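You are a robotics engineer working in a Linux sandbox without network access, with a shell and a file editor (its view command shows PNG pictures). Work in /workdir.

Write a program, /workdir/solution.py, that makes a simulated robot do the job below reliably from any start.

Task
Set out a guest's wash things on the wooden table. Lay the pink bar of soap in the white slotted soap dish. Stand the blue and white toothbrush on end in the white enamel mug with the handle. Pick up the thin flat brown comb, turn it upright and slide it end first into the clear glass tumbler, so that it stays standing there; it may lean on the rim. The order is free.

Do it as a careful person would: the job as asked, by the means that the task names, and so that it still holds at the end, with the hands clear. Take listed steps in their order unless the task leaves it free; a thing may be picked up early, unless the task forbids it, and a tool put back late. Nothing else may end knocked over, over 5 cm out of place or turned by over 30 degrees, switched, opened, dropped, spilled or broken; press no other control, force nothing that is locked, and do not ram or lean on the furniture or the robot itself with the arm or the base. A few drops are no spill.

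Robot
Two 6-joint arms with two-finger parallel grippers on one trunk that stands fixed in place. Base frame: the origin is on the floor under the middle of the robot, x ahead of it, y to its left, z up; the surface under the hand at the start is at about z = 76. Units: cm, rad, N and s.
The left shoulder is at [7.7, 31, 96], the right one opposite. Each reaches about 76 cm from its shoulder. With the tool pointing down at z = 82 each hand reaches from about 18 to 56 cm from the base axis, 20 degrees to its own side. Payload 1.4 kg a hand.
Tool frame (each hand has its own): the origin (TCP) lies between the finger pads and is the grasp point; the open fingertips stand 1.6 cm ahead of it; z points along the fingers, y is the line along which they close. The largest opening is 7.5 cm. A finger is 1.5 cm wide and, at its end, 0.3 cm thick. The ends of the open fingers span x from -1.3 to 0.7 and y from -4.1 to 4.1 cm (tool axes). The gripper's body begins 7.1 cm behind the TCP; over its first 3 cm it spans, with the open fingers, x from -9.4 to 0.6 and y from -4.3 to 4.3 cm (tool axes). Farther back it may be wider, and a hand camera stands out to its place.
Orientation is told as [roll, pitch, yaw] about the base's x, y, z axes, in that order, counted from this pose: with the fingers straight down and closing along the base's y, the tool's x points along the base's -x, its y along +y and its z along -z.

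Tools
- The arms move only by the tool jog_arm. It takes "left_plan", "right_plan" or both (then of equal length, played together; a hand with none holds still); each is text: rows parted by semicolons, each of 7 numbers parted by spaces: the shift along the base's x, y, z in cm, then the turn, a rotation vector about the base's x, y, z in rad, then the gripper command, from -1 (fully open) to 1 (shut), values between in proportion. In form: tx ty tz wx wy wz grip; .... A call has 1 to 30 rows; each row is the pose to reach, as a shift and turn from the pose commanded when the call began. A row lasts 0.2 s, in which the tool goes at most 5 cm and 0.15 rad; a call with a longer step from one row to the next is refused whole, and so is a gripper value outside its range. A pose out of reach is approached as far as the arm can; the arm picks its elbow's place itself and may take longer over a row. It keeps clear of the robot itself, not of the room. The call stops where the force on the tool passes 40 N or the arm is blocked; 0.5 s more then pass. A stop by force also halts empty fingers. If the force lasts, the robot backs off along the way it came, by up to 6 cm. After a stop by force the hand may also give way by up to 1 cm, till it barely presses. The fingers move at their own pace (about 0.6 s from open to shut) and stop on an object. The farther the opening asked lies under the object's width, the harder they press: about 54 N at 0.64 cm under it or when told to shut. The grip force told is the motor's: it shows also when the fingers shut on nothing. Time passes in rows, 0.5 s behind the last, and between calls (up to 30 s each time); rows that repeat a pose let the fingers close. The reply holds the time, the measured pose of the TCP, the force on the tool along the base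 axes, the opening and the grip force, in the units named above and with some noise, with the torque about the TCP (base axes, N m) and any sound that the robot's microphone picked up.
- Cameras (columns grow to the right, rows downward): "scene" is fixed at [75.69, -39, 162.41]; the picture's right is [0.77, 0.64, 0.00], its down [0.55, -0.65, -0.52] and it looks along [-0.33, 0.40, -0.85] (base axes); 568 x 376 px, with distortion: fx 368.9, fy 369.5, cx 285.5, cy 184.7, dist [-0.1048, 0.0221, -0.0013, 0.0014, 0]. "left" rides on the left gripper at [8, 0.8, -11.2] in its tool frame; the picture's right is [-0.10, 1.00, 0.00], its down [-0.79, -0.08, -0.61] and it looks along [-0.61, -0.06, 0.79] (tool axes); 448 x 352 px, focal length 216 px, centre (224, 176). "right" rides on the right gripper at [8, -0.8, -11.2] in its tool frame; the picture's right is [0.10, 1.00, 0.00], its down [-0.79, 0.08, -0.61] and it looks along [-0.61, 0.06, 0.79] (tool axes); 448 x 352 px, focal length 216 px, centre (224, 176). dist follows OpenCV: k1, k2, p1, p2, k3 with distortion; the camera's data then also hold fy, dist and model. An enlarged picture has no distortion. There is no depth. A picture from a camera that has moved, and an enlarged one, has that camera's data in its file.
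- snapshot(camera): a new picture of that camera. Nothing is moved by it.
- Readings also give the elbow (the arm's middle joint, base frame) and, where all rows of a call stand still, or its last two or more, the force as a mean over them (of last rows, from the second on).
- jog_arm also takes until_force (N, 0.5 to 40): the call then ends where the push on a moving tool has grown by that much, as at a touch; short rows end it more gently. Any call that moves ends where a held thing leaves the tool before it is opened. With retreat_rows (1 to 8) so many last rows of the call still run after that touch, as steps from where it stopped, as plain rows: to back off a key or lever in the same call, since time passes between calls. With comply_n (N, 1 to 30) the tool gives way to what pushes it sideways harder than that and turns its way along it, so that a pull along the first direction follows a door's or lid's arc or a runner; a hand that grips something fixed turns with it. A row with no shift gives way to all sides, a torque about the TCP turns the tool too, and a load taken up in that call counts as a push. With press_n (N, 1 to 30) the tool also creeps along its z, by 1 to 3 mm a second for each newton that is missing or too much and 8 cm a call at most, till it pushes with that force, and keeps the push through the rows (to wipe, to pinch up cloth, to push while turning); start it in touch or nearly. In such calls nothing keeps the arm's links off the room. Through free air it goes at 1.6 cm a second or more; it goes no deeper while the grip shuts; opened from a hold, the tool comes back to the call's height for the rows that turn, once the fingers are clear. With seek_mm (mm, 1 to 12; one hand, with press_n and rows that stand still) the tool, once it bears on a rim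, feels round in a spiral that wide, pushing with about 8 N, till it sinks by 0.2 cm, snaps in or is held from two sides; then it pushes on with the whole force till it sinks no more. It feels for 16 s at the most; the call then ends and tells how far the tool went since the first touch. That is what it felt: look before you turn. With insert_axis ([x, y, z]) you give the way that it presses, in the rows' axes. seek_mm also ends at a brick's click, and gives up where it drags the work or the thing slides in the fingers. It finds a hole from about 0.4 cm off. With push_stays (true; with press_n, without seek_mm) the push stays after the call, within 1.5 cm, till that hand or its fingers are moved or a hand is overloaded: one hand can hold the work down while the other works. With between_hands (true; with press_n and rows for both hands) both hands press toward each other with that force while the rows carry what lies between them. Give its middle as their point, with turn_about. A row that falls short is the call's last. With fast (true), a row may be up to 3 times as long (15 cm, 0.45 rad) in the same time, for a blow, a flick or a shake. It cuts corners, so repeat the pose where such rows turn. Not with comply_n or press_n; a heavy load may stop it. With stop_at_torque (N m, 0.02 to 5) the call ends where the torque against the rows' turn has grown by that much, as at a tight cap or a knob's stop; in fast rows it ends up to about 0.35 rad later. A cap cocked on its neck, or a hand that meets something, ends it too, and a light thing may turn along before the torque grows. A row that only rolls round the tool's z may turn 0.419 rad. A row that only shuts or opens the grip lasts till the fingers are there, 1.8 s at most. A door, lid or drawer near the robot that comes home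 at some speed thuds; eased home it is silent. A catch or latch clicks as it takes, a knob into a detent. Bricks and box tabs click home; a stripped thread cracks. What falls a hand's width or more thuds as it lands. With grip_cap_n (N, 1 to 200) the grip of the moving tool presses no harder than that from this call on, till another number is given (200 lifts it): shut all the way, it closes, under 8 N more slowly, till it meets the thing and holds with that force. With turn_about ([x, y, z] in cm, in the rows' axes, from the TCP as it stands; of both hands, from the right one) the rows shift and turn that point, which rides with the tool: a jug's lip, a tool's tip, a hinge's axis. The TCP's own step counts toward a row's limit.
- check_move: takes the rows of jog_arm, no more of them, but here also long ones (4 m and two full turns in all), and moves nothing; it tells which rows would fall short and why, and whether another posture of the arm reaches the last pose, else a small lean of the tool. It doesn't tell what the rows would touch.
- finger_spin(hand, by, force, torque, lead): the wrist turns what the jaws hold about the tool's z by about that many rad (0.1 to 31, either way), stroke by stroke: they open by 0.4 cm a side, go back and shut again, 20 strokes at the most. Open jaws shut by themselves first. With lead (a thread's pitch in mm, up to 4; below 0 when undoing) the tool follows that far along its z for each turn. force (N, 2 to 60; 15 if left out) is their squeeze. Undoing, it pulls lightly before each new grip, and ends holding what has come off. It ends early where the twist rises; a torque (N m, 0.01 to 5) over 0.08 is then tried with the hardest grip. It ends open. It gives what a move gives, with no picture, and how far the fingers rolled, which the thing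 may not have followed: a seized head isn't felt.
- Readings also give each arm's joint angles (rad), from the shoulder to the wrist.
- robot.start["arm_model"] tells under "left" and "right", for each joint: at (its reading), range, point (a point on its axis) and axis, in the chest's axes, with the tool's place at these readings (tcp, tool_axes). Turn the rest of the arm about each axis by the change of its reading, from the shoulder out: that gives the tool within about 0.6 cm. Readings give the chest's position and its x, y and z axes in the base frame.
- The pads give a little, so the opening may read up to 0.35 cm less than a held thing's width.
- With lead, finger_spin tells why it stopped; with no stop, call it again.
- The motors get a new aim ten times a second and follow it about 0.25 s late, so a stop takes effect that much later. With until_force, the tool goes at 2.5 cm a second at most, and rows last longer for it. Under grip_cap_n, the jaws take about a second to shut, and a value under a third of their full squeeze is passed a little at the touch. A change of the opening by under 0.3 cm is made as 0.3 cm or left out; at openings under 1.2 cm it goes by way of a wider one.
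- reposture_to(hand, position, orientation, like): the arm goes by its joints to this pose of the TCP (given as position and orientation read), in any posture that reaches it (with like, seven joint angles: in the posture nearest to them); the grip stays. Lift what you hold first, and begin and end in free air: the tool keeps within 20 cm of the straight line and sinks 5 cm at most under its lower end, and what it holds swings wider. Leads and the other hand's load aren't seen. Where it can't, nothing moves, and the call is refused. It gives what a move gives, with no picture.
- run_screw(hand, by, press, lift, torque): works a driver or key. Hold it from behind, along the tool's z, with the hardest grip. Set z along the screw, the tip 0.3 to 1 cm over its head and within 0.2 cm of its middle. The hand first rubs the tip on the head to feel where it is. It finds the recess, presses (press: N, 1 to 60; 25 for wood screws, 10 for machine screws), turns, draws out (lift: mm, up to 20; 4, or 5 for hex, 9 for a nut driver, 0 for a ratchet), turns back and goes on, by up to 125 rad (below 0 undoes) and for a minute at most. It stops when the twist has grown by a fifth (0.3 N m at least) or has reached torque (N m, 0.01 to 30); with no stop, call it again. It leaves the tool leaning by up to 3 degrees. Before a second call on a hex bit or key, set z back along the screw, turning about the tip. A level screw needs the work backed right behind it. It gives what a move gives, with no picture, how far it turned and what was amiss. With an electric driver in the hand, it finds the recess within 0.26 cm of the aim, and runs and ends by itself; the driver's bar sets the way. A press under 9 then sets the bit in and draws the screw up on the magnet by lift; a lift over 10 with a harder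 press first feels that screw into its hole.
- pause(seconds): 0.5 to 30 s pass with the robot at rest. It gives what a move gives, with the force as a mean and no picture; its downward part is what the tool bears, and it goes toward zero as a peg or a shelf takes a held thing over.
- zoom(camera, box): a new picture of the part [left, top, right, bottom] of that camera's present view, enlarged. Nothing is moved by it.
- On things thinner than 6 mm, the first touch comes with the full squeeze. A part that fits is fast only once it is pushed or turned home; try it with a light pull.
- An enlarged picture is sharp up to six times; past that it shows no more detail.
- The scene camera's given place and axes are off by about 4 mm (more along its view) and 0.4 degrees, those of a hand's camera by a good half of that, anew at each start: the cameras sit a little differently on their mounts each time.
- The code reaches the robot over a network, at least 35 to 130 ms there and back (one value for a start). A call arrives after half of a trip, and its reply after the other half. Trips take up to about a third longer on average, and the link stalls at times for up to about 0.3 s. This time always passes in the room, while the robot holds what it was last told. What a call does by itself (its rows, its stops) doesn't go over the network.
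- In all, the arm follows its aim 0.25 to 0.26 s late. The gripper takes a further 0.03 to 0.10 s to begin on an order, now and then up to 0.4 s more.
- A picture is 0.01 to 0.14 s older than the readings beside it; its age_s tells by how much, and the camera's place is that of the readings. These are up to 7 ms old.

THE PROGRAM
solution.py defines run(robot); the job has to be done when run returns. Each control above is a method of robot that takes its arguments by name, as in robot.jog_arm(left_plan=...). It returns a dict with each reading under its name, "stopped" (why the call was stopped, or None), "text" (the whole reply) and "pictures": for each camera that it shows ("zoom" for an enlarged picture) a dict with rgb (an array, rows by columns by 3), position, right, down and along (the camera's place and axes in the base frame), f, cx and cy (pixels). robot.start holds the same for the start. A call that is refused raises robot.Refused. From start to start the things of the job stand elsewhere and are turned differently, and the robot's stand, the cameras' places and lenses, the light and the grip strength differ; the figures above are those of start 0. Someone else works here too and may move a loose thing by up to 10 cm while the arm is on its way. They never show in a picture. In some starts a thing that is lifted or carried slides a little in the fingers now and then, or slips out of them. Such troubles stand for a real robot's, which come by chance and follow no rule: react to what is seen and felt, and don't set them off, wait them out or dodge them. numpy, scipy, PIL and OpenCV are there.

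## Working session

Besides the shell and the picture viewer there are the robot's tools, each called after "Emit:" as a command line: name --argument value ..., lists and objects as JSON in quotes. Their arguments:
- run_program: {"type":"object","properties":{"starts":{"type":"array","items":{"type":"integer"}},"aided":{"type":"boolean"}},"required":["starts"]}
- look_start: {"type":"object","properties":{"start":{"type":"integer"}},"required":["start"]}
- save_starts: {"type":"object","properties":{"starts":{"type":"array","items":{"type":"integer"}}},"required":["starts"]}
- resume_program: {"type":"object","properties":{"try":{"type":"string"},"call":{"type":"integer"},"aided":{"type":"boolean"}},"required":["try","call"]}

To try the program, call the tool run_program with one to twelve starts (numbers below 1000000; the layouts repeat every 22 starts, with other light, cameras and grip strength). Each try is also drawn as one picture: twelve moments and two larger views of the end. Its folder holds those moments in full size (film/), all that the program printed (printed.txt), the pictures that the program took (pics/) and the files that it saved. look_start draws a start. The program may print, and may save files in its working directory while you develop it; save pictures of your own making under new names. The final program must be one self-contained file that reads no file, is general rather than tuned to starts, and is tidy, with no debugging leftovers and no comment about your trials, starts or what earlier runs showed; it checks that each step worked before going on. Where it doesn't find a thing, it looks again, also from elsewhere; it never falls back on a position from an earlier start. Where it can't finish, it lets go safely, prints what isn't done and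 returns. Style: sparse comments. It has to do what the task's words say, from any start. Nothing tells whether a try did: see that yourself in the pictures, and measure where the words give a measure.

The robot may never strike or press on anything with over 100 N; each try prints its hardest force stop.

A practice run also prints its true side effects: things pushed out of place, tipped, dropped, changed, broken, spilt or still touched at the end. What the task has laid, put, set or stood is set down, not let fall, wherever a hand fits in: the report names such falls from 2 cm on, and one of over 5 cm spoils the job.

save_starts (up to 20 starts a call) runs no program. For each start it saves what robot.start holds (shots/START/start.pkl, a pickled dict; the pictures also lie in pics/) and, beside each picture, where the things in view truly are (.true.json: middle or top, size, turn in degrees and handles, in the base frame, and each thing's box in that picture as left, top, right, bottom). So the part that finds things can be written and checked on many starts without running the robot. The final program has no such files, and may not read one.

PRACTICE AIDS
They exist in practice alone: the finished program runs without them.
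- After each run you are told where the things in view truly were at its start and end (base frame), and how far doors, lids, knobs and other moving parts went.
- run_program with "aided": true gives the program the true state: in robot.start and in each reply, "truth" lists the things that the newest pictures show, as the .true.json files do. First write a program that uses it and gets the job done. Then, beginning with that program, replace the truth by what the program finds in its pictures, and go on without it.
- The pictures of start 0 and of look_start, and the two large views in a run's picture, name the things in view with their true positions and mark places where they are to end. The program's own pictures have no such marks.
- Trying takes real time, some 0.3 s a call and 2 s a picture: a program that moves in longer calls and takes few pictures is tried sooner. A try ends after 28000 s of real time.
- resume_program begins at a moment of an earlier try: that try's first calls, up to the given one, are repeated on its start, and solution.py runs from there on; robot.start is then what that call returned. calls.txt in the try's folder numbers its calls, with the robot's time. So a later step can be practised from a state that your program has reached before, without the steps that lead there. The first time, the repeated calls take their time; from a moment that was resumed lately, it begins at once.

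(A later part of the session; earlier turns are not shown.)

```bash
cd /workdir && cat src/a_geom.py; ls runs/018_start115; python3 dev/sm.py runs/018_start{8,14,6,103,110,112,113,121}
```

```text
"""Lay the soap in its dish, stand the toothbrush in the mug and the comb in the tumbler.

The scene camera maps the table. Hand pictures are matched to the wood grain of that map, which
calibrates the arms. Lengths are in cm, poses are 4 x 4 matrices in the frame of the map.
"""
import copy
import re
from collections import namedtuple
from contextlib import suppress

import cv2
import numpy as np
from scipy import ndimage, optimize
from scipy.sparse import csgraph
from scipy.spatial.transform import Rotation

TABLE = 76.0
SIDES = {"left": 1.0, "right": -1.0}
UP = np.array([0.0, 0.0, 1.0])
DOWN = np.diag([-1.0, 1.0, -1.0, 1.0])
FULL_GAP = 7.5

JOINT_LOW = np.array([-2.583, -1.536, 0.035, -1.536, 0.035, -2.059])
JOINT_HIGH = np.array([3.019, 2.059, 3.054, 1.536, 3.107, 2.059])
UPPER_ARM, FOREARM, ELBOW_BEND, WRIST_LINK = 26.4, np.hypot(24.5, 6.0), np.arctan2(6.0, 24.5), 7.4
WRIST_TO_TCP = np.array([4.4, 0.0, 16.63])
LINK_BALLS, HAND_END = 17, 71
FINGER_TIP = np.array([[0.6, 0.0, 1.55], [-0.7, 0.0, 1.55]])


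class Trouble(Exception):
    """A step did not work out."""


class Stopped(Trouble):
    """A move ended early."""


class Unsure(Trouble):
    """The cameras do not show enough to go on with the load."""


class Hopeless(Trouble):
    """Trying the same step again would not help."""


# ---------------------------------------------------------------- geometry

def pose(position=(0.0, 0.0, 0.0), rotation=np.eye(3)):
    position, rotation = np.asarray(position, float), np.asarray(rotation, float)
    out = np.zeros(np.broadcast_shapes(position.shape[:-1], rotation.shape[:-2]) + (4, 4))
    out[..., :3, :3], out[..., :3, 3], out[..., 3, 3] = rotation, position, 1.0
    return out


def shift(x=0.0, y=0.0, z=0.0):
    return pose(np.stack(np.broadcast_arrays(x, y, z), -1))


def turn(axis, angle):
    angle = np.asarray(angle, float)
    vectors = angle.reshape(-1, 1) * np.eye(3)["xyz".index(axis)]
    return pose(rotation=Rotation.from_rotvec(vectors).as_matrix().reshape(angle.shape + (3, 3)))


def inverse(t):
    r = np.swapaxes(t[..., :3, :3], -1, -2)
    return pose(-(r @ t[..., :3, 3:])[..., 0], r)


def apply(t, points):
    return points @ np.swapaxes(t[..., :3, :3], -1, -2) + t[..., None, :3, 3]


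def from_vector(v):
    return pose(v[..., :3], Rotation.from_rotvec(v[..., 3:]).as_matrix())


def difference(a, b):
    """Shift and turn, about the fixed axes, that lead from pose b to pose a."""
    r = a[..., :3, :3] @ np.swapaxes(b[..., :3, :3], -1, -2)
    return np.concatenate([a[..., :3, 3] - b[..., :3, 3], Rotation.from_matrix(r).as_rotvec()], -1)


def displaced(t, v):
    return pose(t[:3, 3] + v[..., :3], Rotation.from_rotvec(v[..., 3:]).as_matrix() @ t[:3, :3])


def between(a, b, count):
    return displaced(a, np.linspace(0, 1, count + 1)[1:, None] * difference(b, a))


def grid(*axes):
    return np.stack(np.meshgrid(*axes, indexing="ij"), -1).reshape(-1, len(axes)).astype(float)


def norm(v):
    return np.linalg.norm(v, axis=-1)


# ---------------------------------------------------------------- kinematics

def chain(side, q):
    """Tool pose and the balls (centres, radii) that cover the links."""
    sin, cos = (lambda a: np.sin(a)[..., None]), (lambda a: np.cos(a)[..., None])
    swing, bend, roll = -side * q[..., 0], side * (q[..., 4] - np.pi / 2), -side * q[..., 5]
    out = cos(swing) * [1, 0, 0] + sin(swing) * [0, 1, 0]
    across = np.cross(UP, out)
    slope = q[..., 1] + q[..., 2]
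    pitch = slope - np.pi / 2 + q[..., 3]
    shoulder = np.array([6.0, 30.0 * side, 96.0]) + 2.0 * out
    elbow = shoulder + UPPER_ARM * (sin(q[..., 1]) * out + cos(q[..., 1]) * UP)
    wrist = elbow + FOREARM * (sin(slope - ELBOW_BEND) * out + cos(slope - ELBOW_BEND) * UP)
    link, inward = cos(pitch) * out - sin(pitch) * UP, -sin(pitch) * out - cos(pitch) * UP
    centre = wrist + WRIST_LINK * link
    z = cos(bend) * link + sin(bend) * across
    x = cos(roll) * inward + sin(roll) * np.cross(z, inward)
    rotation = np.stack([x, np.cross(z, x), z], -1)
    knee = wrist - 21.0 * (sin(slope) * out + cos(slope) * UP)
    balls = [(shoulder - 7.0 * UP - 2.0 * out, 4.5)]
    balls += [(shoulder + (elbow - shoulder) * t, 4.6) for t in np.linspace(0, 1, 6)]
    balls += [(knee + (wrist - knee) * t, 4.3) for t in np.linspace(0, 1, 6)]
    balls += [(centre - 4.5 * inward, 4.3), (centre, 3.7), (centre + 3.5 * z, 3.2), (centre + 6.5 * z, 3.2)]
    return (pose(centre + rotation @ WRIST_TO_TCP, rotation),
            np.stack([b[0] for b in balls], -2), np.array([b[1] for b in balls]))


def solve(side, tool):
    """Joint angles for a tool pose, and the room (rad) that is left to the nearest limit."""
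    x, y, z = (tool[..., :3, i] for i in range(3))
    centre = tool[..., :3, 3] - tool[..., :3, :3] @ WRIST_TO_TCP - [6.0, 30.0 * side, 96.0]
    swing = np.arctan2(centre[..., 1], centre[..., 0])
    c, s = np.cos(swing), np.sin(swing)
    pitch = np.arctan2(-z[..., 2], z[..., 0] * c + z[..., 1] * s)
    bend = np.arcsin(np.clip(z[..., 1] * c - z[..., 0] * s, -1, 1))
    reach = norm(centre[..., :2]) - 2.0 - WRIST_LINK * np.cos(pitch)
    rise = centre[..., 2] + WRIST_LINK * np.sin(pitch)
    fold = np.arccos(np.clip((reach ** 2 + rise ** 2 - UPPER_ARM ** 2 - FOREARM ** 2)
                             / (2 * UPPER_ARM * FOREARM), -1, 1))
    lift = np.arctan2(reach, rise) - np.arctan2(FOREARM * np.sin(fold), UPPER_ARM + FOREARM * np.cos(fold))
    inward = np.stack([-np.sin(pitch) * c, -np.sin(pitch) * s, -np.cos(pitch)], -1)
    roll = np.arctan2(-(inward * y).sum(-1), (inward * x).sum(-1))
    q = np.stack([-side * swing, lift, fold + ELBOW_BEND, pitch - lift - fold - ELBOW_BEND + np.pi / 2,
                  np.pi / 2 + side * bend, -side * roll], -1)
    room = np.minimum(q - JOINT_LOW, JOINT_HIGH - q).min(-1)
    return q, np.minimum(room, 0.6 * (fold - 0.2))


def hand_balls(gap):
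    """Balls (centres, radii) in the tool frame that cover the fingers, the gripper and its camera."""
    finger = [(0.3, 1.15, 0.35), (-0.4, 1.15, 0.35), (0.2, 0.2, 0.45), (-1.1, 0.2, 0.45), (0.1, -1.0, 0.55),
              (-1.0, -1.0, 0.55), (-2.1, -1.0, 0.55), (-0.1, -2.4, 0.8), (-1.6, -2.4, 0.8), (-3.1, -2.4, 0.8),
              (-0.4, -4.2, 1.15), (-2.4, -4.2, 1.15), (-4.4, -4.2, 1.15), (-0.4, -6.2, 1.6), (-3.0, -6.2, 1.6),
              (-5.6, -6.0, 1.6), (-8.2, -6.7, 1.6)]
    balls = [(x, s * (gap / 2 + 0.8 * r - 0.12), z, r) for x, z, r in finger for s in (-1, 1)]
    balls += [(x, y, -8.2, 1.7) for x in (-8.2, -5.7, -3.1, -0.6) for y in (-3.3, -1.1, 1.1, 3.3)]
    balls += [(8.7, 0.0, -12.1, 2.2), (5.4, 0.0, -12.3, 1.4), (2.7, 0.0, -12.3, 1.4), (0.0, 0.0, -12.3, 1.4)]
    balls = np.array(balls)
    return balls[:, :3], balls[:, 3]

calls.txt
film
film.png
log.txt
pics
printed.txt
shots.pkl
solution.py
018_start8 T77 
   soap 1.8l T80 T79 « row 7 (left hand): the held thing left the tool» T78 
   soap 1.7l T82 T79 H44 C65 
   toot 2.1r T76 T76 H57 H45 C42(83/85) 
   comb 1.4l T62 T61 « row 10 (left hand): the held thing left the tool» 
   comb 2.0l T62 T57 H47 H47 C45(82/83) R51 R70 R31
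018_start14 T70 
   soap 2.4l T61 T49 H37(0.6,0.2,9°) C42 
   toot 1.2r T81 T78 H59 H38 C45(81/83) w 
   comb 1.4l T58 T56 H34 w H36 H33 C25(61/56) w C26(58/56) w C34(59/56) R41 R58 R28
018_start6 T67 
   soap 2.4l T73 T64 « row 7 (left hand): the held thing left the tool» T67 
   soap 3.1l T71 T66 H43 C55 
   toot 2.1r T85 T83 H52 H30 C33(85/86) 
   comb 1.1l T58 T52 H45 H42 C36(58/57) R20 w C27(52/57) w C24(54/57) R68 R42
018_start103 T68 
   soap 6.2l T68 T54 H29(0.5,0.6,16°) C50 
   toot 4.0r T79 T10 T07 «the toothbrush is not where it was.» 
   toot 2.4r>table T81 T77 H46 
   toot 1.3r T78 T80 « row 8 (right hand): the held thing left the tool» 
   toot 1.6r T82 T80 « row 8 (right hand): the held thing left the tool» 
   toot 2.3r T83 T82 H60(-1.0,0.8,3°) 
   toot 0.5r H71 H30 C31(82/86) 
   comb 1.3l T53 T52 « row 15 (left hand): the held thing left the tool» 
   comb 3.1l T59 T51 H38 w H33 H39 C37(79/102) R39 R63 R35
018_start110 T78 
   soap 2.7l T74 T64 H37 C63 
   toot 1.4r T82 T82 H55 H35 C37(80/84) 
   comb 1.5l T56 T56 H44 H42 C42(56/57) R31 R80 R15 w C45(84/84)
018_start112 T82 
   soap 2.0l T70 T64 H46 C52 
   toot 4.1r T82 T81 H60 H30 C38(49/47) 
   comb 3.6r T49 T07 T05 «the comb is not where it was.» 
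   comb 1.8r T54 T54 H46(0.4,0.1,-9°) 
   comb 0.5r H41 H38 C29(57/57) w C31(57/57) R34 R68 R41
018_start113 T80 
   soap 2.0r T00 T05 «the soap is not where it was.» T83 
   soap 1.8r T77 T72 H35 C59 
   toot 2.4r>table T81 T82 H55(-0.9,0.2,0°) 
   toot 1.2r T83 T81 H59 H36 C39(53/102) 
   comb 1.3l T65 T67 H44 H40 C27(57/56) w C22(57/56) w C31(57/56) R37 R75 R39
018_start121 T83 
   soap 1.4l T80 T04 T17 «the soap is not where it was.» T83 
   soap 1.5l T80 T77 « row 8 (left hand): the held thing left the tool» T81 
   soap 1.7l T81 T77 H49(-0.3,0.9,-6°) C74 
   toot 3.0r>table T82 T73 H49 
   toot 1.7r T82 T84 H55 H33 C34(76/83) 
   comb 1.7l T56 T50 H31 w H30 H26 C30(81/80) R14 w C28(80/80) R76 R26
```

```bash
cd /workdir && cat runs/018_start115/log.txt | cut -c1-220 | sed -n 1,140p; cat dev/hook.py
```

```text
  #1 t3.2 l n13  d=[-18.99  10.51   0.51] tool=[  9.13  54.44 100.59] F=[2. 3. 3.] gap 7.49 gf 0  
  #2 t6.6 r n14  d=[-23.57 -32.28   4.15] tool=[  9.08 -54.48 100.23] F=[ 0.  0. -1.] gap 7.49 gf 0  
whole_table [0] #6 table (0.4s)
search comb 1.03 [24.05  4.15 67.61] (0.4s)
search tumbler 0.87 [36.85 -8.74  0.  ] (0.2s)
  #7 t11.7 l n15  d=[ 16.04 -32.42   0.49] tool=[ 25.    22.2  100.73] F=[-3.  2. -3.] gap 7.49 gf 0  
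  #8 t12.4 l n1  d=[0. 0. 0.] tool=[ 24.99  22.19 100.73] F=[-2.  2. -2.] gap 7.49 gf 0  
register [-0.12  0.15  0.68  1.94  2.13 -0.3 ] (1.3s)
hand [1] #9 left (1.4s)
  #10 t17.3 l n14  d=[  8. -10.  -4.] tool=[32.43 12.82 97.45] F=[-3.  4. -2.] gap 7.49 gf 0  
  #11 t18.1 l n1  d=[0. 0. 0.] tool=[32.43 12.82 97.45] F=[-2.  3. -2.] gap 7.49 gf 0  
register [ 0.4   0.85  0.03  0.25  0.2  -0.03] (0.9s)
hand [2] #12 left (1.0s)
  #13 t22.3 l n13  d=[17.  2.  1.] tool=[49.68 15.16 98.18] F=[-9.  3. -3.] gap 7.49 gf 0  
  #14 t23.1 l n1  d=[0. 0. 0.] tool=[49.69 15.2  98.18] F=[-5.  1. -2.] gap 7.49 gf 0  
register [-0.46 -0.4  -0.19 -0.15  0.57 -0.41] (0.7s)
hand [3] #15 left (0.8s)
  #16 t27.2 l n14  d=[-8.  8. -1.] tool=[41.77 22.11 96.53] F=[ 7. -3.  2.] gap 7.49 gf 0  
  #17 t28.0 l n1  d=[0. 0. 0.] tool=[41.76 22.11 96.52] F=[ 4. -1.  0.] gap 7.49 gf 0  
register [ 0.16 -0.13 -0.01 -0.29 -0.14 -0.1 ] (0.6s)
hand [4] #18 left (0.7s)
  #19 t32.3 l n15  d=[-33.04  32.42   3.51] tool=[  9.8   53.59 100.27] F=[2. 4. 3.] gap 7.49 gf 0  
  #20 t35.8 r n15  d=[16.04 32.42  0.49] tool=[ 24.63 -21.93 100.85] F=[-0. -1. -2.] gap 7.49 gf 0  
  #21 t36.6 r n1  d=[0. 0. 0.] tool=[ 24.61 -21.94 100.86] F=[-1. -2. -2.] gap 7.49 gf 0  
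register [-1.12  1.16 -0.47  1.88 -1.66 -2.52] (1.1s)
hand [5] #22 right (1.3s)
  #23 t41.4 r n14  d=[ 8. 10. -4.] tool=[ 31.84 -11.19  96.85] F=[-3. -5. -3.] gap 7.49 gf 0  
  #24 t42.1 r n1  d=[0. 0. 0.] tool=[ 31.84 -11.17  96.84] F=[-2. -2. -2.] gap 7.49 gf 0  
register [ 0.11 -0.01 -0.29  0.02 -0.29 -0.04] (0.8s)
hand [6] #25 right (0.9s)
  #26 t46.3 r n13  d=[17. -2.  1.] tool=[ 49.23 -13.05  98.24] F=[2. 2. 2.] gap 7.49 gf 0  
  #27 t47.0 r n1  d=[0. 0. 0.] tool=[ 49.26 -13.08  98.22] F=[-3. -0. -1.] gap 7.49 gf 0  
register [-0.37 -0.04 -0.28 -0.07  0.09  0.46] (0.4s)
hand [7] #28 right (0.6s)
  #29 t51.0 r n14  d=[-8. -8. -1.] tool=[ 41.93 -20.83  96.34] F=[4. 2. 1.] gap 7.49 gf 0  
  #30 t51.8 r n1  d=[0. 0. 0.] tool=[ 41.94 -20.83  96.33] F=[4. 1. 2.] gap 7.49 gf 0  
register [-0.05 -0.03  0.29  0.47  0.48  0.03] (0.5s)
hand [8] #31 right (0.6s)
  #32 t55.9 r n15  d=[-33.04 -32.42   3.51] tool=[  8.24 -54.86 100.11] F=[ 2. -2.  1.] gap 7.49 gf 0  
search soap 0.98 [52.   23.8  26.69] (0.5s)
search dish 1.13 [56.2   4.75 48.91] (0.7s)
search toothbrush 1.00 [ 29.9  -31.15 142.35] (0.8s)
search comb 1.00 [23.95  4.1  67.41] (0.5s)
search mug 0.96 [ 53.14 -17.16   0.  ] (0.4s)
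search tumbler 0.70 [36.79 -8.8   0.  ] (0.4s)
scene [9] #33 scene (0.1s)
search dish 1.15 [56.29  4.85 48.95] (0.3s)
scene [10] #34 scene (0.1s)
search soap 1.02 [51.95 23.75 26.32] (0.1s)
fit_on_table soap 0.81 d=[ 0.  -0.  -0.5] at [52.  23.7 77.5] tilt 0 | true ([52.4, 23.5, 77.5], 0) (0.1s)
plan ==== soap 2.8 left flip0 lean 32 along -0.5 -> dish [56.29  4.85 78.67] dn 33 (0.1s)
  #35 t64.5 l n18  d=[ 42.81 -31.21 -14.92] tool=[51.35 23.52 85.15] F=[-7.  2.  1.] gap 7.49 gf 0  
settle [-0.21 -0.02  0.11 -0.16  0.41 -0.1 ] (0.0s)
register [-0.24  0.12  0.14 -0.13  0.03  0.15] (0.5s)
hand [11] #36 left (0.6s)
fit_on_table soap 0.80 d=[-0.1 -0.   0.9] at [51.9 23.7 77.5] tilt 0 | true ([52.4, 23.5, 77.5], 0) (0.1s)
  #37 t66.7 l n4  d=[ 0.24 -0.19 -3.05] tool=[51.72 23.49 82.64] F=[1. 1. 2.] gap 7.49 gf 0  
  #38 t67.7 l n2  d=[-0.2  -0.03 -0.62] tool=[51.46 23.5  81.9 ] F=[0. 0. 2.] gap 7.49 gf 0  
settle [-0.05  0.02 -0.14  0.01 -0.36  0.04] (0.0s)
register [ 0.05 -0.04  0.02  0.09 -0.06  0.04] (0.5s)
hand [12] #39 left (0.6s)
fit_on_table soap 0.74 d=[-0.   0.   0.1] at [51.9 23.7 77.5] tilt 1 | true ([52.4, 23.5, 77.5], 0) (0.1s)
  #40 t70.6 l n6 {'until_force': 18} d=[ 0.19 -0.01 -3.45] tool=[51.57 23.49 78.49] F=[-0.  1.  1.] gap 7.49 gf 0  
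  #41 t71.5 l n2  d=[-0.08 -0.04 -0.47] tool=[51.58 23.44 78.13] F=[ 1. -0.  1.] gap 7.49 gf 0  
  #42 t72.5 l n2  d=[-0.1   0.01 -0.11] tool=[51.49 23.43 77.96] F=[-1.  1.  2.] gap 7.49 gf 0  
settle [ 0.01 -0.02 -0.06 -0.04 -0.27 -0.03] (0.0s)
  #43 t74.5 l n3 {'grip_cap_n': 30} d=[0. 0. 0.] tool=[51.53 23.48 77.95] F=[-1. -0.  2.] gap 5.44 gf 25  
  #44 t76.6 l n8  d=[0.1  0.07 7.62] tool=[50.9  23.68 83.81] F=[-1. -0. -4.] gap 5.40 gf 28  
  #45 t79.2 l n10  d=[  4.27 -19.19  -1.94] tool=[55.8   4.61 82.92] F=[-7.  6. -2.] gap 5.36 gf 28  
settle [-0.14  0.06 -0.18 -0.41  0.78 -0.22] (0.0s)
register [-0.23  0.62 -0.08  0.25  0.36  0.02] (0.5s)
hand [13] #46 left (0.6s)
scene [14] #47 scene (0.1s)
search dish 0.94 [56.24  4.75 48.54] (0.3s)
fit_in_hand soap 0.37 n2 d=[ 0.5  0.   2.6 -0.1 36.5  0.3] at [56.8  5.9 79.7] tilt 38 | true ([56.3, 5.2, 82.3], 11) (0.5s)
plan ==== soap 1.9 left flip0 lean 32 along -1.6 -> dish [56.24  4.75 78.67] dn 33 (0.0s)
  #48 t82.2 l n4  d=[-0.9  -0.9   2.76] tool=[54.6   4.33 84.38] F=[12. -8. -1.] gap 5.36 gf 28  
  #49 t83.1 l n2  d=[ 0.16 -0.38  1.25] tool=[54.65  4.1  85.13] F=[ 4. -2. -3.] gap 5.36 gf 28  
settle [-0.13  0.17 -0.46  0.41  0.77  0.21] (0.0s)
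register [ 0.1  -0.02 -0.09  0.2  -0.18  0.08] (0.5s)
hand [15] #50 left (0.6s)
scene [16] #51 scene (0.1s)
search dish 0.97 [56.14  4.6  49.28] (0.3s)
fit_in_hand soap 0.38 n2 d=[-0.5 -0.  -1.9  1.6 23.9  0.5] at [55.   4.  83.7] tilt 25 | true ([55.7, 4.3, 84.7], 11) (0.5s)
plan ==== soap 1.6 left flip0 lean 32 along -0.1 -> dish [56.14  4.6  78.67] dn 33 (0.0s)
  #52 t86.1 l n4  d=[ 0.81  1.17 -2.91] tool=[55.3   4.45 83.73] F=[-10.   7.  -1.] gap 5.36 gf 28  
  #53 t87.0 l n2  d=[0.59 0.3  0.26] tool=[55.99  4.78 83.98] F=[-1. -0. -1.] gap 5.36 gf 27  
settle [ 0.1   0.05 -0.01 -0.25 -0.01  0.03] (0.0s)
register [-0.46 -0.02  0.04 -0.15  0.31 -0.29] (0.6s)
hand [17] #54 left (0.7s)
scene [18] #55 scene (0.1s)
search dish 0.95 [56.14  4.55 48.95] (0.3s)
fit_in_hand soap 0.34 n2 d=[-0.   0.1  0.3 -0.3 25.4  0.4] at [55.9  4.5 82.5] tilt 27 | true ([56.4, 4.9, 83.5], 12) (0.5s)
  #56 t90.2 l n4  d=[-0.22 -0.2  -1.46] tool=[55.63  4.66 82.65] F=[-12.   8.  -2.] gap 5.36 gf 28  
  #57 t91.2 l n2  d=[ 0.39 -0.05  0.08] tool=[56.15  4.45 82.79] F=[-8.  5. -1.] gap 5.36 gf 28  
  #58 t92.1 l n2  d=[-0.13  0.16 -0.08] tool=[55.87  4.63 82.05] F=[ 3. -3. -0.] gap 5.36 gf 28  
settle [-0.16  0.02 -0.66  0.31  0.63 -0.04] (0.0s)
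scene [19] #59 scene (0.1s)
search dish 0.65 [56.29  4.9  46.13] (0.3s)
  #60 t94.2 l n5 {'until_force': 18} d=[-0.25 -0.14 -2.6 ] tool=[55.95  4.45 80.53] F=[ 1. -0.  0.] gap 5.36 gf 28  
  #61 t95.2 l n2  d=[ 0.07  0.16 -0.41] tool=[55.63  4.81 79.08] F=[-1. -0. -2.] gap 5.36 gf 28  
settle [-0.39  0.2  -1.04  0.36  0.9   0.06] (0.0s)
  #62 t96.6 l n3  d=[0. 0. 0.] tool=[55.94  4.55 79.46] F=[-2.  1. -1.] gap 6.77 gf 0  
  #63 t98.3 l n6  d=[-0.1  -0.09  5.41] tool=[55.92  4.59 84.68] F=[ 7. -6. -0.] gap 6.77 gf 0  
register [-0.26  0.02 -0.16  0.28  0.19  0.05] (0.5s)
hand [20] #64 left (0.6s)
scene [21] #65 scene (0.1s)
search dish 1.04 [56.04  4.81 48.42] (0.3s)
fit_in_home soap 0.62 n2 seated True at [55.8  5.4 78.4] tilt 6 | true ([56.4, 5.1, 78.4], 11) (0.2s)
  #66 t104.9 l n24  d=[-47.64  50.57  14.62] tool=[  9.43  53.45 100.4 ] F=[2. 2. 3.] gap 7.49 gf 0  
scene [22] #67 scene (0.1s)
search mug 1.05 [ 53.23 -17.07   0.  ] (0.0s)
scene [23] #68 scene (0.1s)
search toothbrush 1.00 [ 29.94 -30.95 143.9 ] (0.2s)
plan ==== toothbrush 5.0 right flip1 lean 8 along 3.8 -> mug [ 53.87 -13.47  85.36] dn 60 (0.0s)
  #69 t108.5 r n12  d=[ 18.15  24.69 -15.63] tool=[ 27.05 -29.06  84.74] F=[ 0. -1.  2.] gap 4.00 gf 0  
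settle [ 0.15 -0.33  0.12  0.23 -0.36  0.37] (0.0s)
register [-0.04  0.07  0.2   0.12 -0.22 -0.25] (0.5s)
hand [24] #70 right (0.6s)
fit_on_table toothbrush 0.82 d=[-0.1  0.2 -0.9] at [ 29.9 -31.2  76.6] tilt 0 | true ([30.3, -32.0, 76.8], 0) (0.2s)
  #71 t110.8 r n5  d=[ 0.04 -0.08 -4.94] tool=[ 27.14 -28.97  80.02] F=[ 0. -1.  2.] gap 4.00 gf 0  
  #72 t111.8 r n2  d=[-0.21  0.07 -0.2 ] tool=[ 26.9  -28.77  79.78] F=[ 1. -0.  1.] gap 4.00 gf 0  
settle [-0.04  0.13 -0.04 -0.3  -0.12 -0.15] (0.0s)
register [ 0.   -0.04  0.08  0.14 -0.06 -0.01] (0.5s)
hand [25] #73 right (0.6s)
fit_on_table toothbrush 0.79 d=[-0.1  0.   0.1] at [ 30.  -31.3  76.6] tilt 0 | true ([30.3, -32.0, 76.8], 0) (0.2s)
  #74 t114.0 r n4  d=[ 0.29 -0.14 -1.52] tool=[ 27.17 -28.94  78.34] F=[1. 1. 2.] gap 4.00 gf 0  
  #75 t115.0 r n2  d=[-0.16 -0.06 -0.21] tool=[ 26.92 -28.99  77.94] F=[-0.  2.  2.] gap 4.00 gf 0  
  #76 t115.9 r n2  d=[ 0.09 -0.01  0.17] tool=[ 26.86 -29.    77.93] F=[-0.  1. -0.] gap 4.00 gf 0  
  #77 t116.9 r n2  d=[0.15 0.   0.18] tool=[ 26.91 -28.99  77.97] F=[ 1.  1. -2.] gap 4.00 gf 0  
settle [-0.1   0.01 -0.15 -0.05  0.34 -0.05] (0.0s)
  #78 t118.0 r n3  d=[ 0.  0. -1.] tool=[ 27.4  -29.01  77.46] F=[1. 0. 2.] gap 4.00 gf 0  
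  #79 t119.2 r n3  d=[ 0.   0.  -0.5] tool=[ 27.4  -29.03  77.44] F=[-2.  2. 10.] gap 4.00 gf 0  
  #80 t121.3 r n3 {'grip_cap_n': 45} d=[0. 0. 0.] tool=[ 27.34 -29.15  77.45] F=[-0.  1.  9.] gap 0.83 gf 44  
  #81 t123.5 r n8  d=[-0.08  0.03  7.87] tool=[ 26.63 -29.04  84.15] F=[ 0. -1. -1.] gap 0.83 gf 44  
  #82 t126.1 r n18  d=[27.39 16.6  13.98] tool=[ 42.66 -14.11  96.51] F=[-0. -1.  0.] gap 0.00 gf 44 stopped in row 11 (right hand): the held thing left the tool; the commanded pose is now the measured one 
PRINT Trouble: the right arm was stopped: stopped in row 11 (right hand): the held thing left the tool; the commanded pose is now the measured one.
  #83 t126.9 l n1  d=[0. 0. 0.] tool=[  9.4   53.43 100.35] F=[-1. -1. -0.] gap 7.49 gf 0  
  #84 t127.6 r n1  d=[0. 0. 0.] tool=[ 42.68 -14.15  96.51] F=[ 1.  0. -1.] gap 0.00 gf 44  
  #85 t129.0 r n3  d=[0. 0. 0.] tool=[ 42.67 -14.14  96.51] F=[ 1. -1. -1.] gap 2.48 gf 0  


# ======== practice hook
import pickle as _pk, time as _tm, traceback as _tb
np.set_printoptions(precision=2, suppress=True, linewidth=200)
_LOG = open('log.txt', 'w'); _SHOTS = []; _N = [0]; _JOB = [None]
def _log(*a):
    print(*a, file=_LOG, flush=True)
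def _truth(reply):
    t = reply.get('truth') or []
    t = t.get('things', []) if isinstance(t, dict) else t
    return {x['name']: (x['centre'], x.get('yaw'), x.get('tilt'), x.get('foot_top_z'), x.get('handles')) for x in t if 'centre' in x and x['name'] in ('bar of soap', 'soap dish', 'toothbrush', 'enamel mug', 'comb', 'tumbler')}
_call = Rig.call
def _mycall(self, tool, **kw):
    r = _call(self, tool, **kw); _N[0] += 1
    if tool == 'jog_arm':
        h = 'left' if 'left_plan' in kw else 'right'; a = self.arms[h == 'right']
        rows = kw[h + '_plan'].split(';')
        _log('  #%d t%.1f %s n%d %s d=%s tool=%s F=%s gap %.2f gf %.0f %s %s' % (_N[0], r['time_s'], h[0], len(rows), {k: v for k, v in kw.items() if 'plan' not in k} or '', np.array(rows[-1].split(), float)[:3], a.tool[:3, 3], np.array(r[h + '_contact_force']).round(0), r[h + '_finger_gap'], r[h + '_grip_force'], r['stopped'] or '', {k: v for k, v in r.items() if not k.startswith(('left', 'right', 'chest', 'time', 'stopped', 'text', 'pictures', 'truth'))} or ''))
        if 'out of reach' in r['text']: _log('   !! ', [l for l in r['text'].splitlines() if 'reach' in l or 'joint angles' in l])
    else:
        self._truth = _truth(r)
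    return r
Rig.call = _mycall
def _wrap(cls, name, show):
    f = getattr(cls, name) if cls else globals()[name]
    def g(*a, **k):
        t = _tm.process_time(); out = f(*a, **k)
        s = show(out, *a, **k)
        if s: _log('%s %s (%.1fs)' % (name, s, _tm.process_time() - t))
        return out
    setattr(cls, name, g) if cls else globals().__setitem__(name, g)
def _keep(kind, eyes, look):
    if look is None: return 'None'
    rig = eyes.rig
    _SHOTS.append(dict(kind=kind, n=_N[0], gains=look.gains, views=[dict(rgb=v.rgb.astype(np.uint8), clear=v.clear > 0, camera=v.camera, focal=v.focal, centre=v.centre) for v in look.views], things=dict(rig.world.things),
        arms=[dict(tool=a.tool, load=a.load, gap=a.gap, mount=a.calibration.mount) for a in rig.arms], truth=rig._truth))
    return '[%d] #%d %s' % (len(_SHOTS) - 1, _N[0], kind)
_wrap(Eyes, 'hand', lambda o, s, arm: _keep(arm.name, s, o))
_wrap(Eyes, 'scene', lambda o, s, p: _keep('scene', s, o))
_wrap(Eyes, 'whole_table', lambda o, s: _keep('table', s, o))
_wrap(GrainMap, 'register', lambda o, s, v, span: 'FAIL' if o is None else str(difference(o, v.camera) * [1, 1, 1, 57, 57, 57]))
_wrap(None, 'search', lambda o, name, *a, **k: '%s %.2f %s' % (name, o[0], o[1] * [1, 1, 57.3]))
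def _way(w):
    z = w.grip[:3, 2]; flip = w.grip[1, 1] < 0
    return '%.1f %s flip%d lean %.0f along %.1f -> %s %s dn %.0f' % (w.cost, w.arm.name, flip, np.degrees(np.arctan2(z[0] * (-1 if flip else 1), -z[2])), w.grip[0, 3], w.home, w.rest[:3, 3], np.degrees(np.arccos(-(w.rest @ w.grip)[2, 2])))
_wrap(None, 'plan', lambda o, rig, name, *a: '==== %s %s' % (name, _way(o[0]) if o else 'NONE'))
_wrap(Arm, 'settle', lambda o, s, t, *a, **k: str(difference(s.tool, t) * [1, 1, 1, 57, 57, 57]))
_wrap(Arm, 'route', lambda o, s, *a, **k: 'NONE' if o is None else '')
_TN={'soap':'bar of soap','toothbrush':'toothbrush','comb':'comb','dish':'soap dish','mug':'enamel mug','tumbler':'tumbler'}
def _vs(name, P):
    t = _JOB[0].rig._truth.get(_TN[name])
    return 'at %s tilt %.0f | true %s' % (P[:3, 3].round(1), np.degrees(np.arccos(abs(P[2, 2]))), t and (t[0], t[2]))
_wrap(None, 'fit_in_hand', lambda o, name, looks, tool, held: '%s %.2f n%d d=%s %s' % (name, o[0], len([l for l in looks if l]), (difference(shift(z=-1) @ o[1] @ inverse(held) @ shift(z=1), np.eye(4)) * [1, 1, 1, 57, 57, 57]).round(1), _vs(name, tool @ o[1])))
_wrap(None, 'fit_in_home', lambda o, name, looks, home: '%s %.2f n%d seated %s %s' % (name, o[0], len(looks), seated(name, o[1], home), _vs(name, o[1])))
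_wrap(None, 'fit', lambda o, name, looks, a, b, spread, *r, **k: '%s %.2f' % (name, o[0]) if spread[0] in (0.25, 1.2) else '')
_wrap(None, 'fit_on_table', lambda o, name, looks, w: '%s %.2f d=%s %s' % (name, o[0], (difference(inverse(w) @ o[1], np.eye(4)) * [1, 1, 1, 57, 57, 57])[[0, 1, 5]].round(1), _vs(name, o[1])))
_wrap(Eyes, 'watch', lambda o, s, p, *a: '%s %s' % (p, bool(o)))
_init = Job.__init__
def _myinit(self, robot):
    _JOB[0] = self; _init(self, robot)
Job.__init__ = _myinit
_print = print
def print(*a, **k):
    _print(*a, **k)
    if 'file' not in k: _log('PRINT', *a)
_run = run
def run(robot):
    try:
        _run(robot)
    except Exception:
        _log(_tb.format_exc()); raise
    finally:
        _pk.dump(_SHOTS, open('shots.pkl', 'wb'))
```

View /workdir/runs/018_start115/film.png

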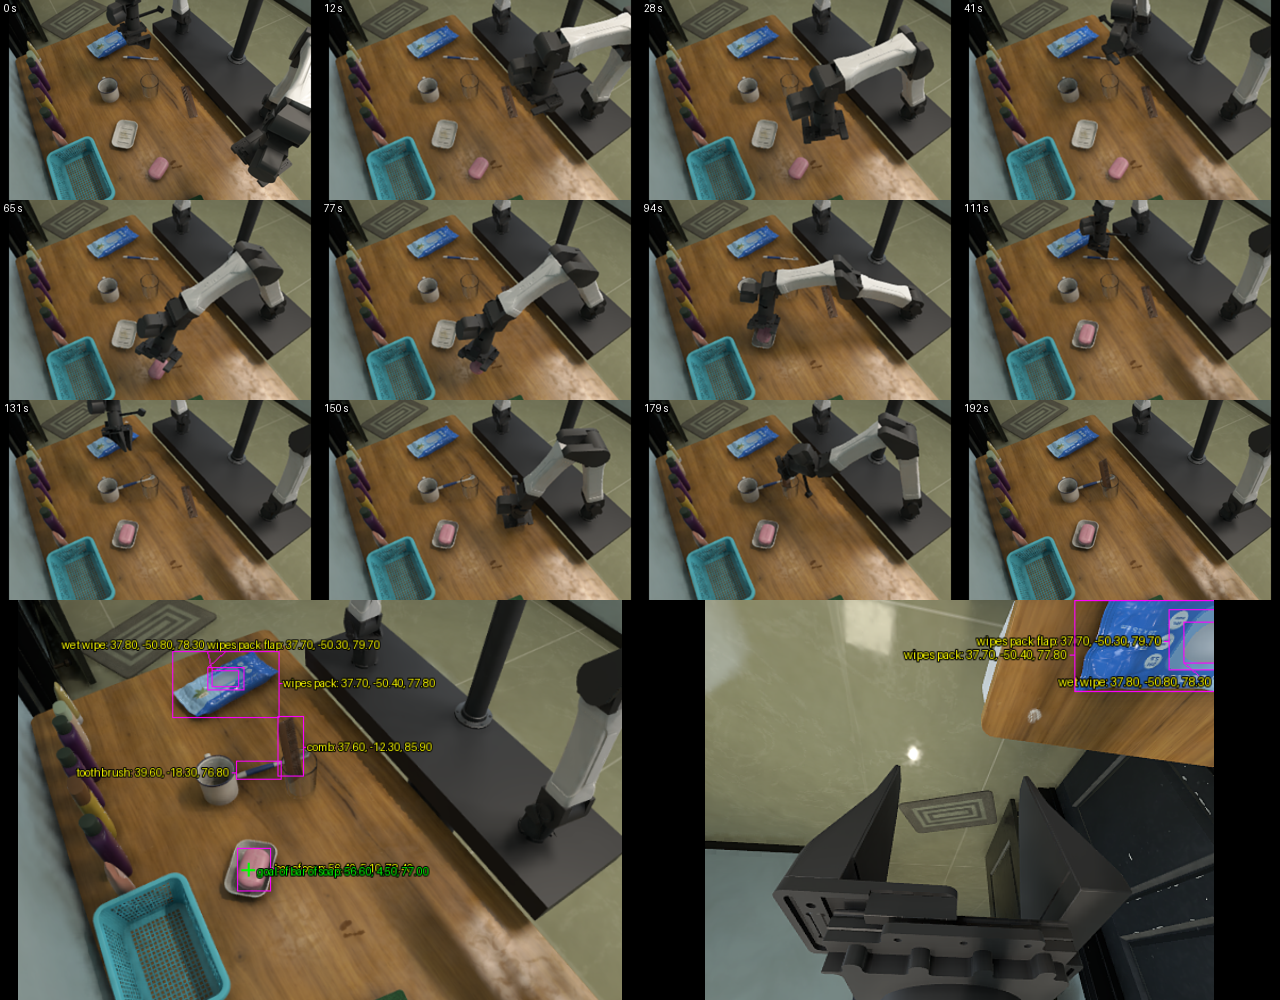

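```bash
cd /workdir && sed -n 140,175p runs/018_start115/log.txt | cut -c1-200; cat src/g_eyes.py src/d_fit.py
```

```text
  #85 t129.0 r n3  d=[0. 0. 0.] tool=[ 42.67 -14.14  96.51] F=[ 1. -1. -1.] gap 2.48 gf 0  
  #86 t130.7 r n6  d=[-0.67 -1.72  5.41] tool=[ 41.92 -15.89 101.14] F=[-5.  2. -4.] gap 2.48 gf 0  
  #87 t134.5 r n16  d=[-33.48 -37.92  -0.92] tool=[  8.53 -55.01 100.33] F=[ 2. -4.  3.] gap 7.49 gf 0  
scene [26] #88 scene (0.1s)
search mug 1.05 [ 53.22 -17.08   0.  ] (0.0s)
scene [27] #89 scene (0.1s)
search toothbrush 0.99 [ 38.97 -17.36 172.88] (0.2s)
plan ==== toothbrush NONE (0.0s)
plan ==== toothbrush NONE (0.0s)
plan ==== toothbrush NONE (0.0s)
PRINT Trouble: there is no way to take the toothbrush to the mug.
  #90 t136.0 l n1  d=[0. 0. 0.] tool=[  9.39  53.43 100.36] F=[1. 1. 1.] gap 7.49 gf 0  
  #91 t136.7 r n1  d=[0. 0. 0.] tool=[  8.49 -55.   100.32] F=[ 1. -2.  2.] gap 7.49 gf 0  
scene [28] #92 scene (0.1s)
search tumbler 0.78 [36.84 -8.75  0.  ] (0.0s)
scene [29] #93 scene (0.1s)
search comb 1.03 [24.01  4.16 67.74] (0.2s)
plan ==== comb 1.2 left flip0 lean -16 along 5.6 -> tumbler [ 37.35 -11.63  86.01] dn 66 (0.2s)
  #94 t141.7 l n18  d=[ 17.56 -45.82 -15.37] tool=[26.44  9.02 84.62] F=[-0.  0.  2.] gap 6.70 gf 0  
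  #95 t142.7 l n2  d=[-0.31  0.31  0.04] tool=[25.98  9.29 84.34] F=[ 1. -1. -0.] gap 6.70 gf 0  
settle [-0.15 -0.04 -0.34  0.49  0.33 -0.02] (0.0s)
register [ 0.4   0.11  0.03  0.02 -0.93  0.16] (0.4s)
hand [30] #96 left (0.5s)
fit_on_table comb 0.42 d=[-0.2 -0.   0.5] at [23.9  3.9 76.2] tilt 0 | true ([24.3, 3.6, 76.2], 0) (0.5s)
  #97 t145.2 l n5  d=[-0.02 -0.78 -5.29] tool=[26.37  8.85 79.19] F=[0. 2. 2.] gap 6.70 gf 0  
  #98 t146.2 l n2  d=[-0.36  0.28 -0.12] tool=[26.03  9.01 79.  ] F=[ 0. -1.  1.] gap 6.70 gf 0  
settle [ 0.02 -0.11 -0.08 -0.04  0.27 -0.05] (0.0s)
register [ 0.04  0.04  0.23  0.07 -0.19 -0.16] (0.5s)
hand [31] #99 left (0.6s)
fit_on_table comb 0.47 d=[ 0.1  0.  -0.1] at [24.   4.  76.2] tilt 0 | true ([24.3, 3.6, 76.2], 0) (0.5s)
  #100 t148.7 l n4  d=[ 0.37 -0.31 -0.87] tool=[26.03  8.97 78.13] F=[-1.  2.  2.] gap 6.70 gf 0  
  #101 t149.6 l n2  d=[-0.    0.25  0.04] tool=[26.15  9.08 78.09] F=[ 1. -0.  0.] gap 6.70 gf 0  
  #102 t150.6 l n2  d=[-0.12  0.13  0.08] tool=[25.85  9.28 77.96] F=[ 2. -1. -2.] gap 6.70 gf 0  
  #103 t151.5 l n2  d=[ 0.17 -0.06  0.22] tool=[25.92  9.3  78.09] F=[ 1. -2. -3.] gap 6.70 gf 0  
settle [-0.11  0.09 -0.09  0.08 -0.11 -0.28] (0.0s)
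  #104 t152.7 l n3  d=[ 0.  0. -1.] tool=[26.26  9.1  77.57] F=[-1. -2.  2.] gap 6.70 gf 0  

# ---------------------------------------------------------------- looking

SIGHT = np.array([-0.34, 0.0, 0.94])
HAND_CAMERA = np.array([8.0, 0.0, -11.2])


def surroundings(where, radius, height):
    return grid([-radius, radius], [-radius, radius], [0, height]) + [*where[:2, 3], TABLE]


class Eyes:
    def __init__(self, rig):
        self.rig, self.overview = rig, rig.overview
        self.grain, self.gains = None, dict.fromkeys(["scene", *SIDES])

    def view(self, picture, camera=None):
        view = View(picture)
        view.camera = view.camera if camera is None else camera
        for arm in self.rig.arms:
            view.hide(*arm.balls(arm.q, arm.gap))
        return view

    def bare(self, view):
        """A copy of a view without the things that could be taken for wood."""
        view, things = copy.copy(view), self.rig.world.things
        if "comb" in things:
            view.hide(apply(things["comb"], BALLS["comb"][0]), np.full(len(BALLS["comb"][0]), 1.3))
        if "tumbler" in things:
            view.hide(apply(things["tumbler"], grid([0], [0], [-3, 0, 3])), np.full(3, 4.4))
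        for arm in self.rig.arms:
            if arm.load:
                points = apply(arm.tool @ arm.load[1], BALLS[arm.load[0]][0])
                view.hide(points, np.full(len(points), BALLS[arm.load[0]][1] + 0.6))
        return view

    def zoom(self, low, size):
        low = np.clip(low, 0, self.overview.size - size)
        box = [int(value) for value in (*low, *(low + size))]
        return self.view(self.rig.call("zoom", camera="scene", box=box)["pictures"]["zoom"])

    def whole_table(self):
        overview = self.overview
        marks = overview.project(grid(np.linspace(12, 84, 20), np.linspace(-55, 50, 20), [TABLE]))[0]
        size = overview.size * min(0.11 * overview.focal[0] / norm(overview.camera[:3, 3] - [45, 0, TABLE]), 1.0)
        low, high = np.clip([marks.min(0), marks.max(0)], 0, overview.size)
        steps = [np.linspace(a, b - s, max(int(np.ceil((b - a - s) / (0.9 * s))), 0) + 1) for a, b, s in zip(low, high, size)]
        look = Look([self.zoom(corner, size) for corner in grid(*steps)
                     if ((marks > corner) & (marks < corner + size)).all(1).sum() > 3], self.gains["scene"])
        self.gains["scene"] = look.gains
        return look

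    def scene(self, points):
        marks = self.overview.project(points)[0]
        size = self.overview.size * np.clip((np.ptp(marks, axis=0) / self.overview.size).max(), 1 / 6, 0.6)
        return Look([self.zoom((marks.min(0) + marks.max(0) - size) / 2, size)], self.gains["scene"])

    def hand(self, arm):
        """A picture from a hand, placed by the wood grain where possible, which also calibrates the arm."""
        picture, calibration = self.rig.call("snapshot", camera=arm.name)["pictures"][arm.name], arm.calibration
        seat = inverse(arm.read()) @ View(picture).camera
        view = self.view(picture, arm.tool @ calibration.mount @ seat)
        camera = self.grain.register(self.bare(view), 5 if len(calibration.samples) > 1 else 11)
        error = np.full(6, np.inf) if camera is None else difference(camera, view.camera)
        placed = (norm(error[:3]) < 1.5 and norm(error[3:]) < 0.06) if len(calibration.samples) > 2 else camera is not None
        if placed:
            calibration.add(arm.q, camera @ inverse(seat))
            view.camera, self.gains[arm.name] = camera, Look([view]).gains
        return Look([view], self.gains[arm.name]) if placed or len(calibration.samples) > 2 else None

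    def watch(self, point, arms, slope=0.0):
        """Bring a free hand's camera to bear on a point, at about slope rad off the vertical; gives the look."""
        yaw, lean, distance = grid(np.arange(24) * np.pi / 12, np.radians([-20, -5, 10, 25, 40]), [23, 28, 34, 42]).T
        tools = turn("z", yaw) @ turn("y", -lean) @ DOWN
        eyes = point - distance[:, None] * (tools[:, :3, :3] @ SIGHT)
        tools[:, :3, 3] = eyes - tools[:, :3, :3] @ HAND_CAMERA
        options = []
        for arm in arms:
            other = self.rig.other(arm)
            q, cost = reach_cost(arm, [tools])
            free = arm.clearance(q[:, 0], FULL_GAP).min(-1)
            cost += 1.5 * abs(lean + 0.35 - slope) + 0.04 * distance + 0.3 * norm((q[:, 0] - arm.q) * JOINT_COST)
            cost += 5 * blocked(eyes, point + grid([-3, 3], [-3, 3], [0]), *other.balls(other.q, other.gap))
            options += [(c, arm, joints) for c, joints in zip(np.where(free > 3, cost, np.inf), q[:, 0]) if c < np.inf]
        for _, arm, joints in sorted(options, key=lambda option: option[0])[:4]:
            if arm.route(joints) is not None:
                arm.travel(joints)
                arm.rest()
                return self.hand(arm)
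        return None


# ---------------------------------------------------------------- poses of things off the table

# A contour runs through points in the thing's plane, lies `radius` outside them and shows in the cue.
Contour = namedtuple("Contour", "cue weight points normals radius")


def flanks(cue, weight, xs, ys, radius=0.0):
    """The two sides of a long part whose half width is ys at xs."""
    x = np.linspace(xs[0], xs[-1], int((xs[-1] - xs[0]) / 0.5) + 2)
    normals = np.repeat([(0, 1), (0, -1)], len(x), 0)
    return Contour(cue, weight, np.c_[np.r_[x, x], np.tile(np.interp(x, xs, ys), 2) * normals[:, 1]], normals, radius)


def stroke(cue, weight, start, end, normal):
    points = np.linspace(start, end, int(norm(np.subtract(end, start)) / 0.5) + 4)
    return Contour(cue, weight, points, np.tile(normal, (len(points), 1)), 0.0)


def comb_contours(spine):
    def along(cue, weight, y, normal):
        return stroke(cue, weight, (-8.5, y * spine), (8.5, y * spine), normal)

    return [along("edge", 0.3, 1.97, (0, 1)), along("teeth", 0.25, -1.95, (0, -spine)), along("teeth", 0.2, 0.27, (0, spine)),
            along("stripes", 0.25, -0.85, (0, 1)), stroke("edge", 0.08, (8.75, -1.7), (8.75, 1.7), (1, 0)),
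            stroke("edge", 0.08, (-8.75, -1.7), (-8.75, 1.7), (1, 0))]


HANDLE = [-7.0, -4.5, -2.5, -0.3], [0.2, 0.23, 0.17, 0.02], 0.52
NECK = [0.2, 5.0, 6.5, 9.0], [0.12, 0.0, 0.24, 0.24], 0.37
SHAPES = {
    "soap": [[Contour(cue, 0.5, *outline(5.45, 2.3, 0.55, 48), 1.65) for cue in ("pink", "edge")]],
    "toothbrush": [[flanks("blue", 0.2, *HANDLE), flanks("edge", 0.35, *HANDLE),
                    flanks("white", 0.1, *NECK), flanks("edge", 0.15, *NECK),
                    flanks("white", 0.06, [-9.0, -7.4], [0.1, 0.2], 0.5),
                    stroke("blue", 0.1, (-0.1, -0.3), (-0.1, 0.3), (1, 0)),
                    stroke("blue", 0.05, (-7.2, -0.4), (-7.2, 0.4), (-1, 0)),
                    stroke("white", 0.04, (-9.5, -0.3), (-9.5, 0.3), (-1, 0))]],
    "comb": [comb_contours(1), comb_contours(-1)],
}


class Edges(dict):
    """For a cue and a blur, a map of the direction (complex) and strength of the contours in a view."""

    def __init__(self, view, gains):
        super().__init__()
        self.view, self.cues = view, Cues(view.rgb * gains)
        level = blur(np.sqrt(view.rgb * gains + 0.02), 0.6)
        slope = self.slope(level)
        self.doubled, self.power = (slope ** 2).sum(-1), (abs(slope) ** 2).sum(-1)

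    @staticmethod
    def slope(image):
        return cv2.Scharr(image, -1, 1, 0, scale=1 / 32) + 1j * cv2.Scharr(image, -1, 0, 1, scale=1 / 32)

    def __missing__(self, key):
        cue, sigma = key
        if cue in ("edge", "stripes"):
            doubled = np.dstack([self.doubled.real, self.doubled.imag]).astype(np.float32)
            power = blur(self.power.astype(np.float32), 2.0)[..., None]
            value = blur(doubled / (power + 4e-4) * (0.4 * sigma + 0.3) if cue == "edge" else -doubled / (power + 1e-3), sigma)
        else:
            slope = self.slope(blur(self.cues[cue], sigma)) * -2.5 * np.hypot(sigma, 1.0)
            value = np.dstack([slope.real, slope.imag]).astype(np.float32)
        self[key] = value
        return value

    def score(self, contours, poses, sigma, above):
        """How well the contours show for each pose, and the share of them that lies in the picture."""
        view, total, share = self.view, 0.0, 0.0
        eye = inverse(poses)[:, None, :3] @ view.camera[:, 3]
        for cue, weight, points, normals, radius in contours:
            points = np.pad(points, ((0, 0), (0, 1)))
            ray = points - eye
            out = np.cross(np.c_[-normals[:, 1], normals[:, 0], 0 * normals[:, 0]], ray) * np.sign(ray[..., 2:])
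            length = norm(out) / norm(ray)
            out /= norm(out)[..., None] + 1e-9
            (uv, depth), (beyond, _) = (view.project(apply(poses, points + out * r)) for r in (radius, radius + 0.1))
            length *= cv2.remap(view.sight, uv.astype(np.float32), None, cv2.INTER_NEAREST) > depth
            length *= apply(poses, points)[..., 2] > above
            way = (beyond - uv) @ [1, 1j]
            way /= abs(way) + 1e-9

            def sample(kind, away=0.0, twice=True):
                at = uv + away * np.dstack([way.real, way.imag])
                value = cv2.remap(self[kind, sigma], at.astype(np.float32), None, cv2.INTER_LINEAR) @ [1, 1j]
                return (value.conj() * way ** (1 + twice)).real

            if cue == "teeth":
                value = np.maximum(sample("stripes", -1.0 - sigma), 0) - np.maximum(sample("stripes", 1.0 + sigma), 0)
            else:
                value = sample(cue, twice=cue in ("edge", "stripes"))
            total += weight * (np.clip(value, -0.3, 1.0) * length).mean(1)
            share += weight * length.mean(1)
        return total / (share + 0.1), share


def fit(name, looks, nominal, pivot, spread, seeds=None, above=0.0, more=()):
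    """The match (0 to 1) and the pose that fit best; spread is how far it may shift and turn in the frame pivot."""
    near = apply(nominal, BALLS[name][0])
    edges = [Edges(view, look.gains) for look in looks if look for view in look.views if view.shows(near).any()]
    if not edges:
        return 0.0, nominal
    random, found = np.random.default_rng(0), []

    def poses(steps):
        return pivot @ from_vector(steps) @ inverse(pivot) @ nominal

    for shape in SHAPES[name]:
        contours = [*shape, *more]
        if seeds is None:
            steps = random.normal(size=(600, 6)) * spread * random.uniform(0.1, 1.4, (600, 1))
        else:
            steps = difference(inverse(pivot) @ seeds @ inverse(nominal) @ pivot, np.eye(4))
        weights = np.array([e.score(contours, poses(steps[::7]), 3, above)[1].mean() for e in edges])
        for sigma, size in zip((5, 5, 3, 3, 3, 1.5, 1.5, 1.5, 0.8, 0.8, 0.8, 0.8, 0.8), 0.35 * 0.77 ** np.arange(13)):
            scores = weights @ [e.score(contours, poses(steps), sigma, above)[0] for e in edges]
            order = np.argsort(0.006 * ((steps / spread) ** 2).sum(1) - scores)[:20]
            best, (a, b) = steps[order], random.integers(0, 20, (2, 200))
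            noise = random.normal(size=(200, 6)) * np.minimum(spread, [0.8, 0.8, 0.8, 0.15, 0.15, 0.25]) * size
            steps = np.r_[best, np.repeat(best, 10, 0) + 0.4 * (best[a] - best[b]) * random.integers(0, 2, (200, 1)) + noise]
        found.append((scores[order[0]] / max(weights.sum(), 0.3), poses(best[0])))
    return max(found, key=lambda f: f[0])


def fit_on_table(name, looks, where):
    more = [Contour("brown", 0.9, *outline(17.5, 3.9, 0.4), 0.0)] if name == "comb" else []
    return fit(name, looks, where, where, np.array([0.6, 0.5, 0.04, 0.01, 0.004, 0.2 if name == "soap" else 0.05]), more=more)


def fit_in_hand(name, looks, tool, held):
    """Small slides are the rule; a wide search over slides and swings between the pads has to match better."""
    pads = tool @ shift(z=1.0)
    score, where = fit(name, looks, tool @ held, pads, np.array([0.7, 0.12, 0.25, 0.025, 0.2, 0.025]))
    swing, along, across = np.r_[grid(np.arange(-1.2, 1.21, 0.06), np.arange(-3.6, 3.7, 0.6), [-1.2, -0.6, 0, 0.5]),
                                 grid([-0.05, 0, 0.05], np.arange(-0.5, 0.5, 0.02) * SIZES[name][0], [0])].T
    seeds = pads @ turn("y", swing) @ shift(z=across - 1.0) @ held @ shift(along)
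    wide = fit(name, looks, tool @ held, pads, np.array([3.5, 0.12, 1.8, 0.025, 0.6, 0.025]), seeds)
    score, where = wide if wide[0] > score + 0.04 else (score, where)
    return score, inverse(tool) @ where


def fit_in_home(name, looks, home):
    floor = shift(*home[:2, 3], TABLE + FLOORS[HOMES[name]])
    if name == "soap":
        nominal = floor @ shift(z=SOAP[2] / 2) @ pose(rotation=home[:3, :3])
        return fit(name, looks, nominal, nominal, np.array([1.5, 1.2, 0.5, 0.15, 0.15, 0.25]))
    upright = turn("y", -np.pi / 2) @ shift(SIZES[name][0] / 2)
    heading, tilt, skew = grid(np.arange(48) * np.pi / 24, np.radians(np.arange(0, 45, 4)), [0, -0.15, 0.15, -0.3, 0.3]).T
    foot = np.maximum(PLAY[name] - 7.8 * np.tan(tilt), -PLAY[name])
    seeds = floor @ turn("z", heading) @ shift(PLAY[name]) @ turn("z", skew) @ shift(foot - PLAY[name]) @ turn("y", tilt) @ upright
    return fit(name, looks, floor @ upright, floor, np.array([3.0, 3.0, 0.15, 0.8, 0.8, 9.0]), seeds, TABLE + 9.0 * (name == "comb"))
```

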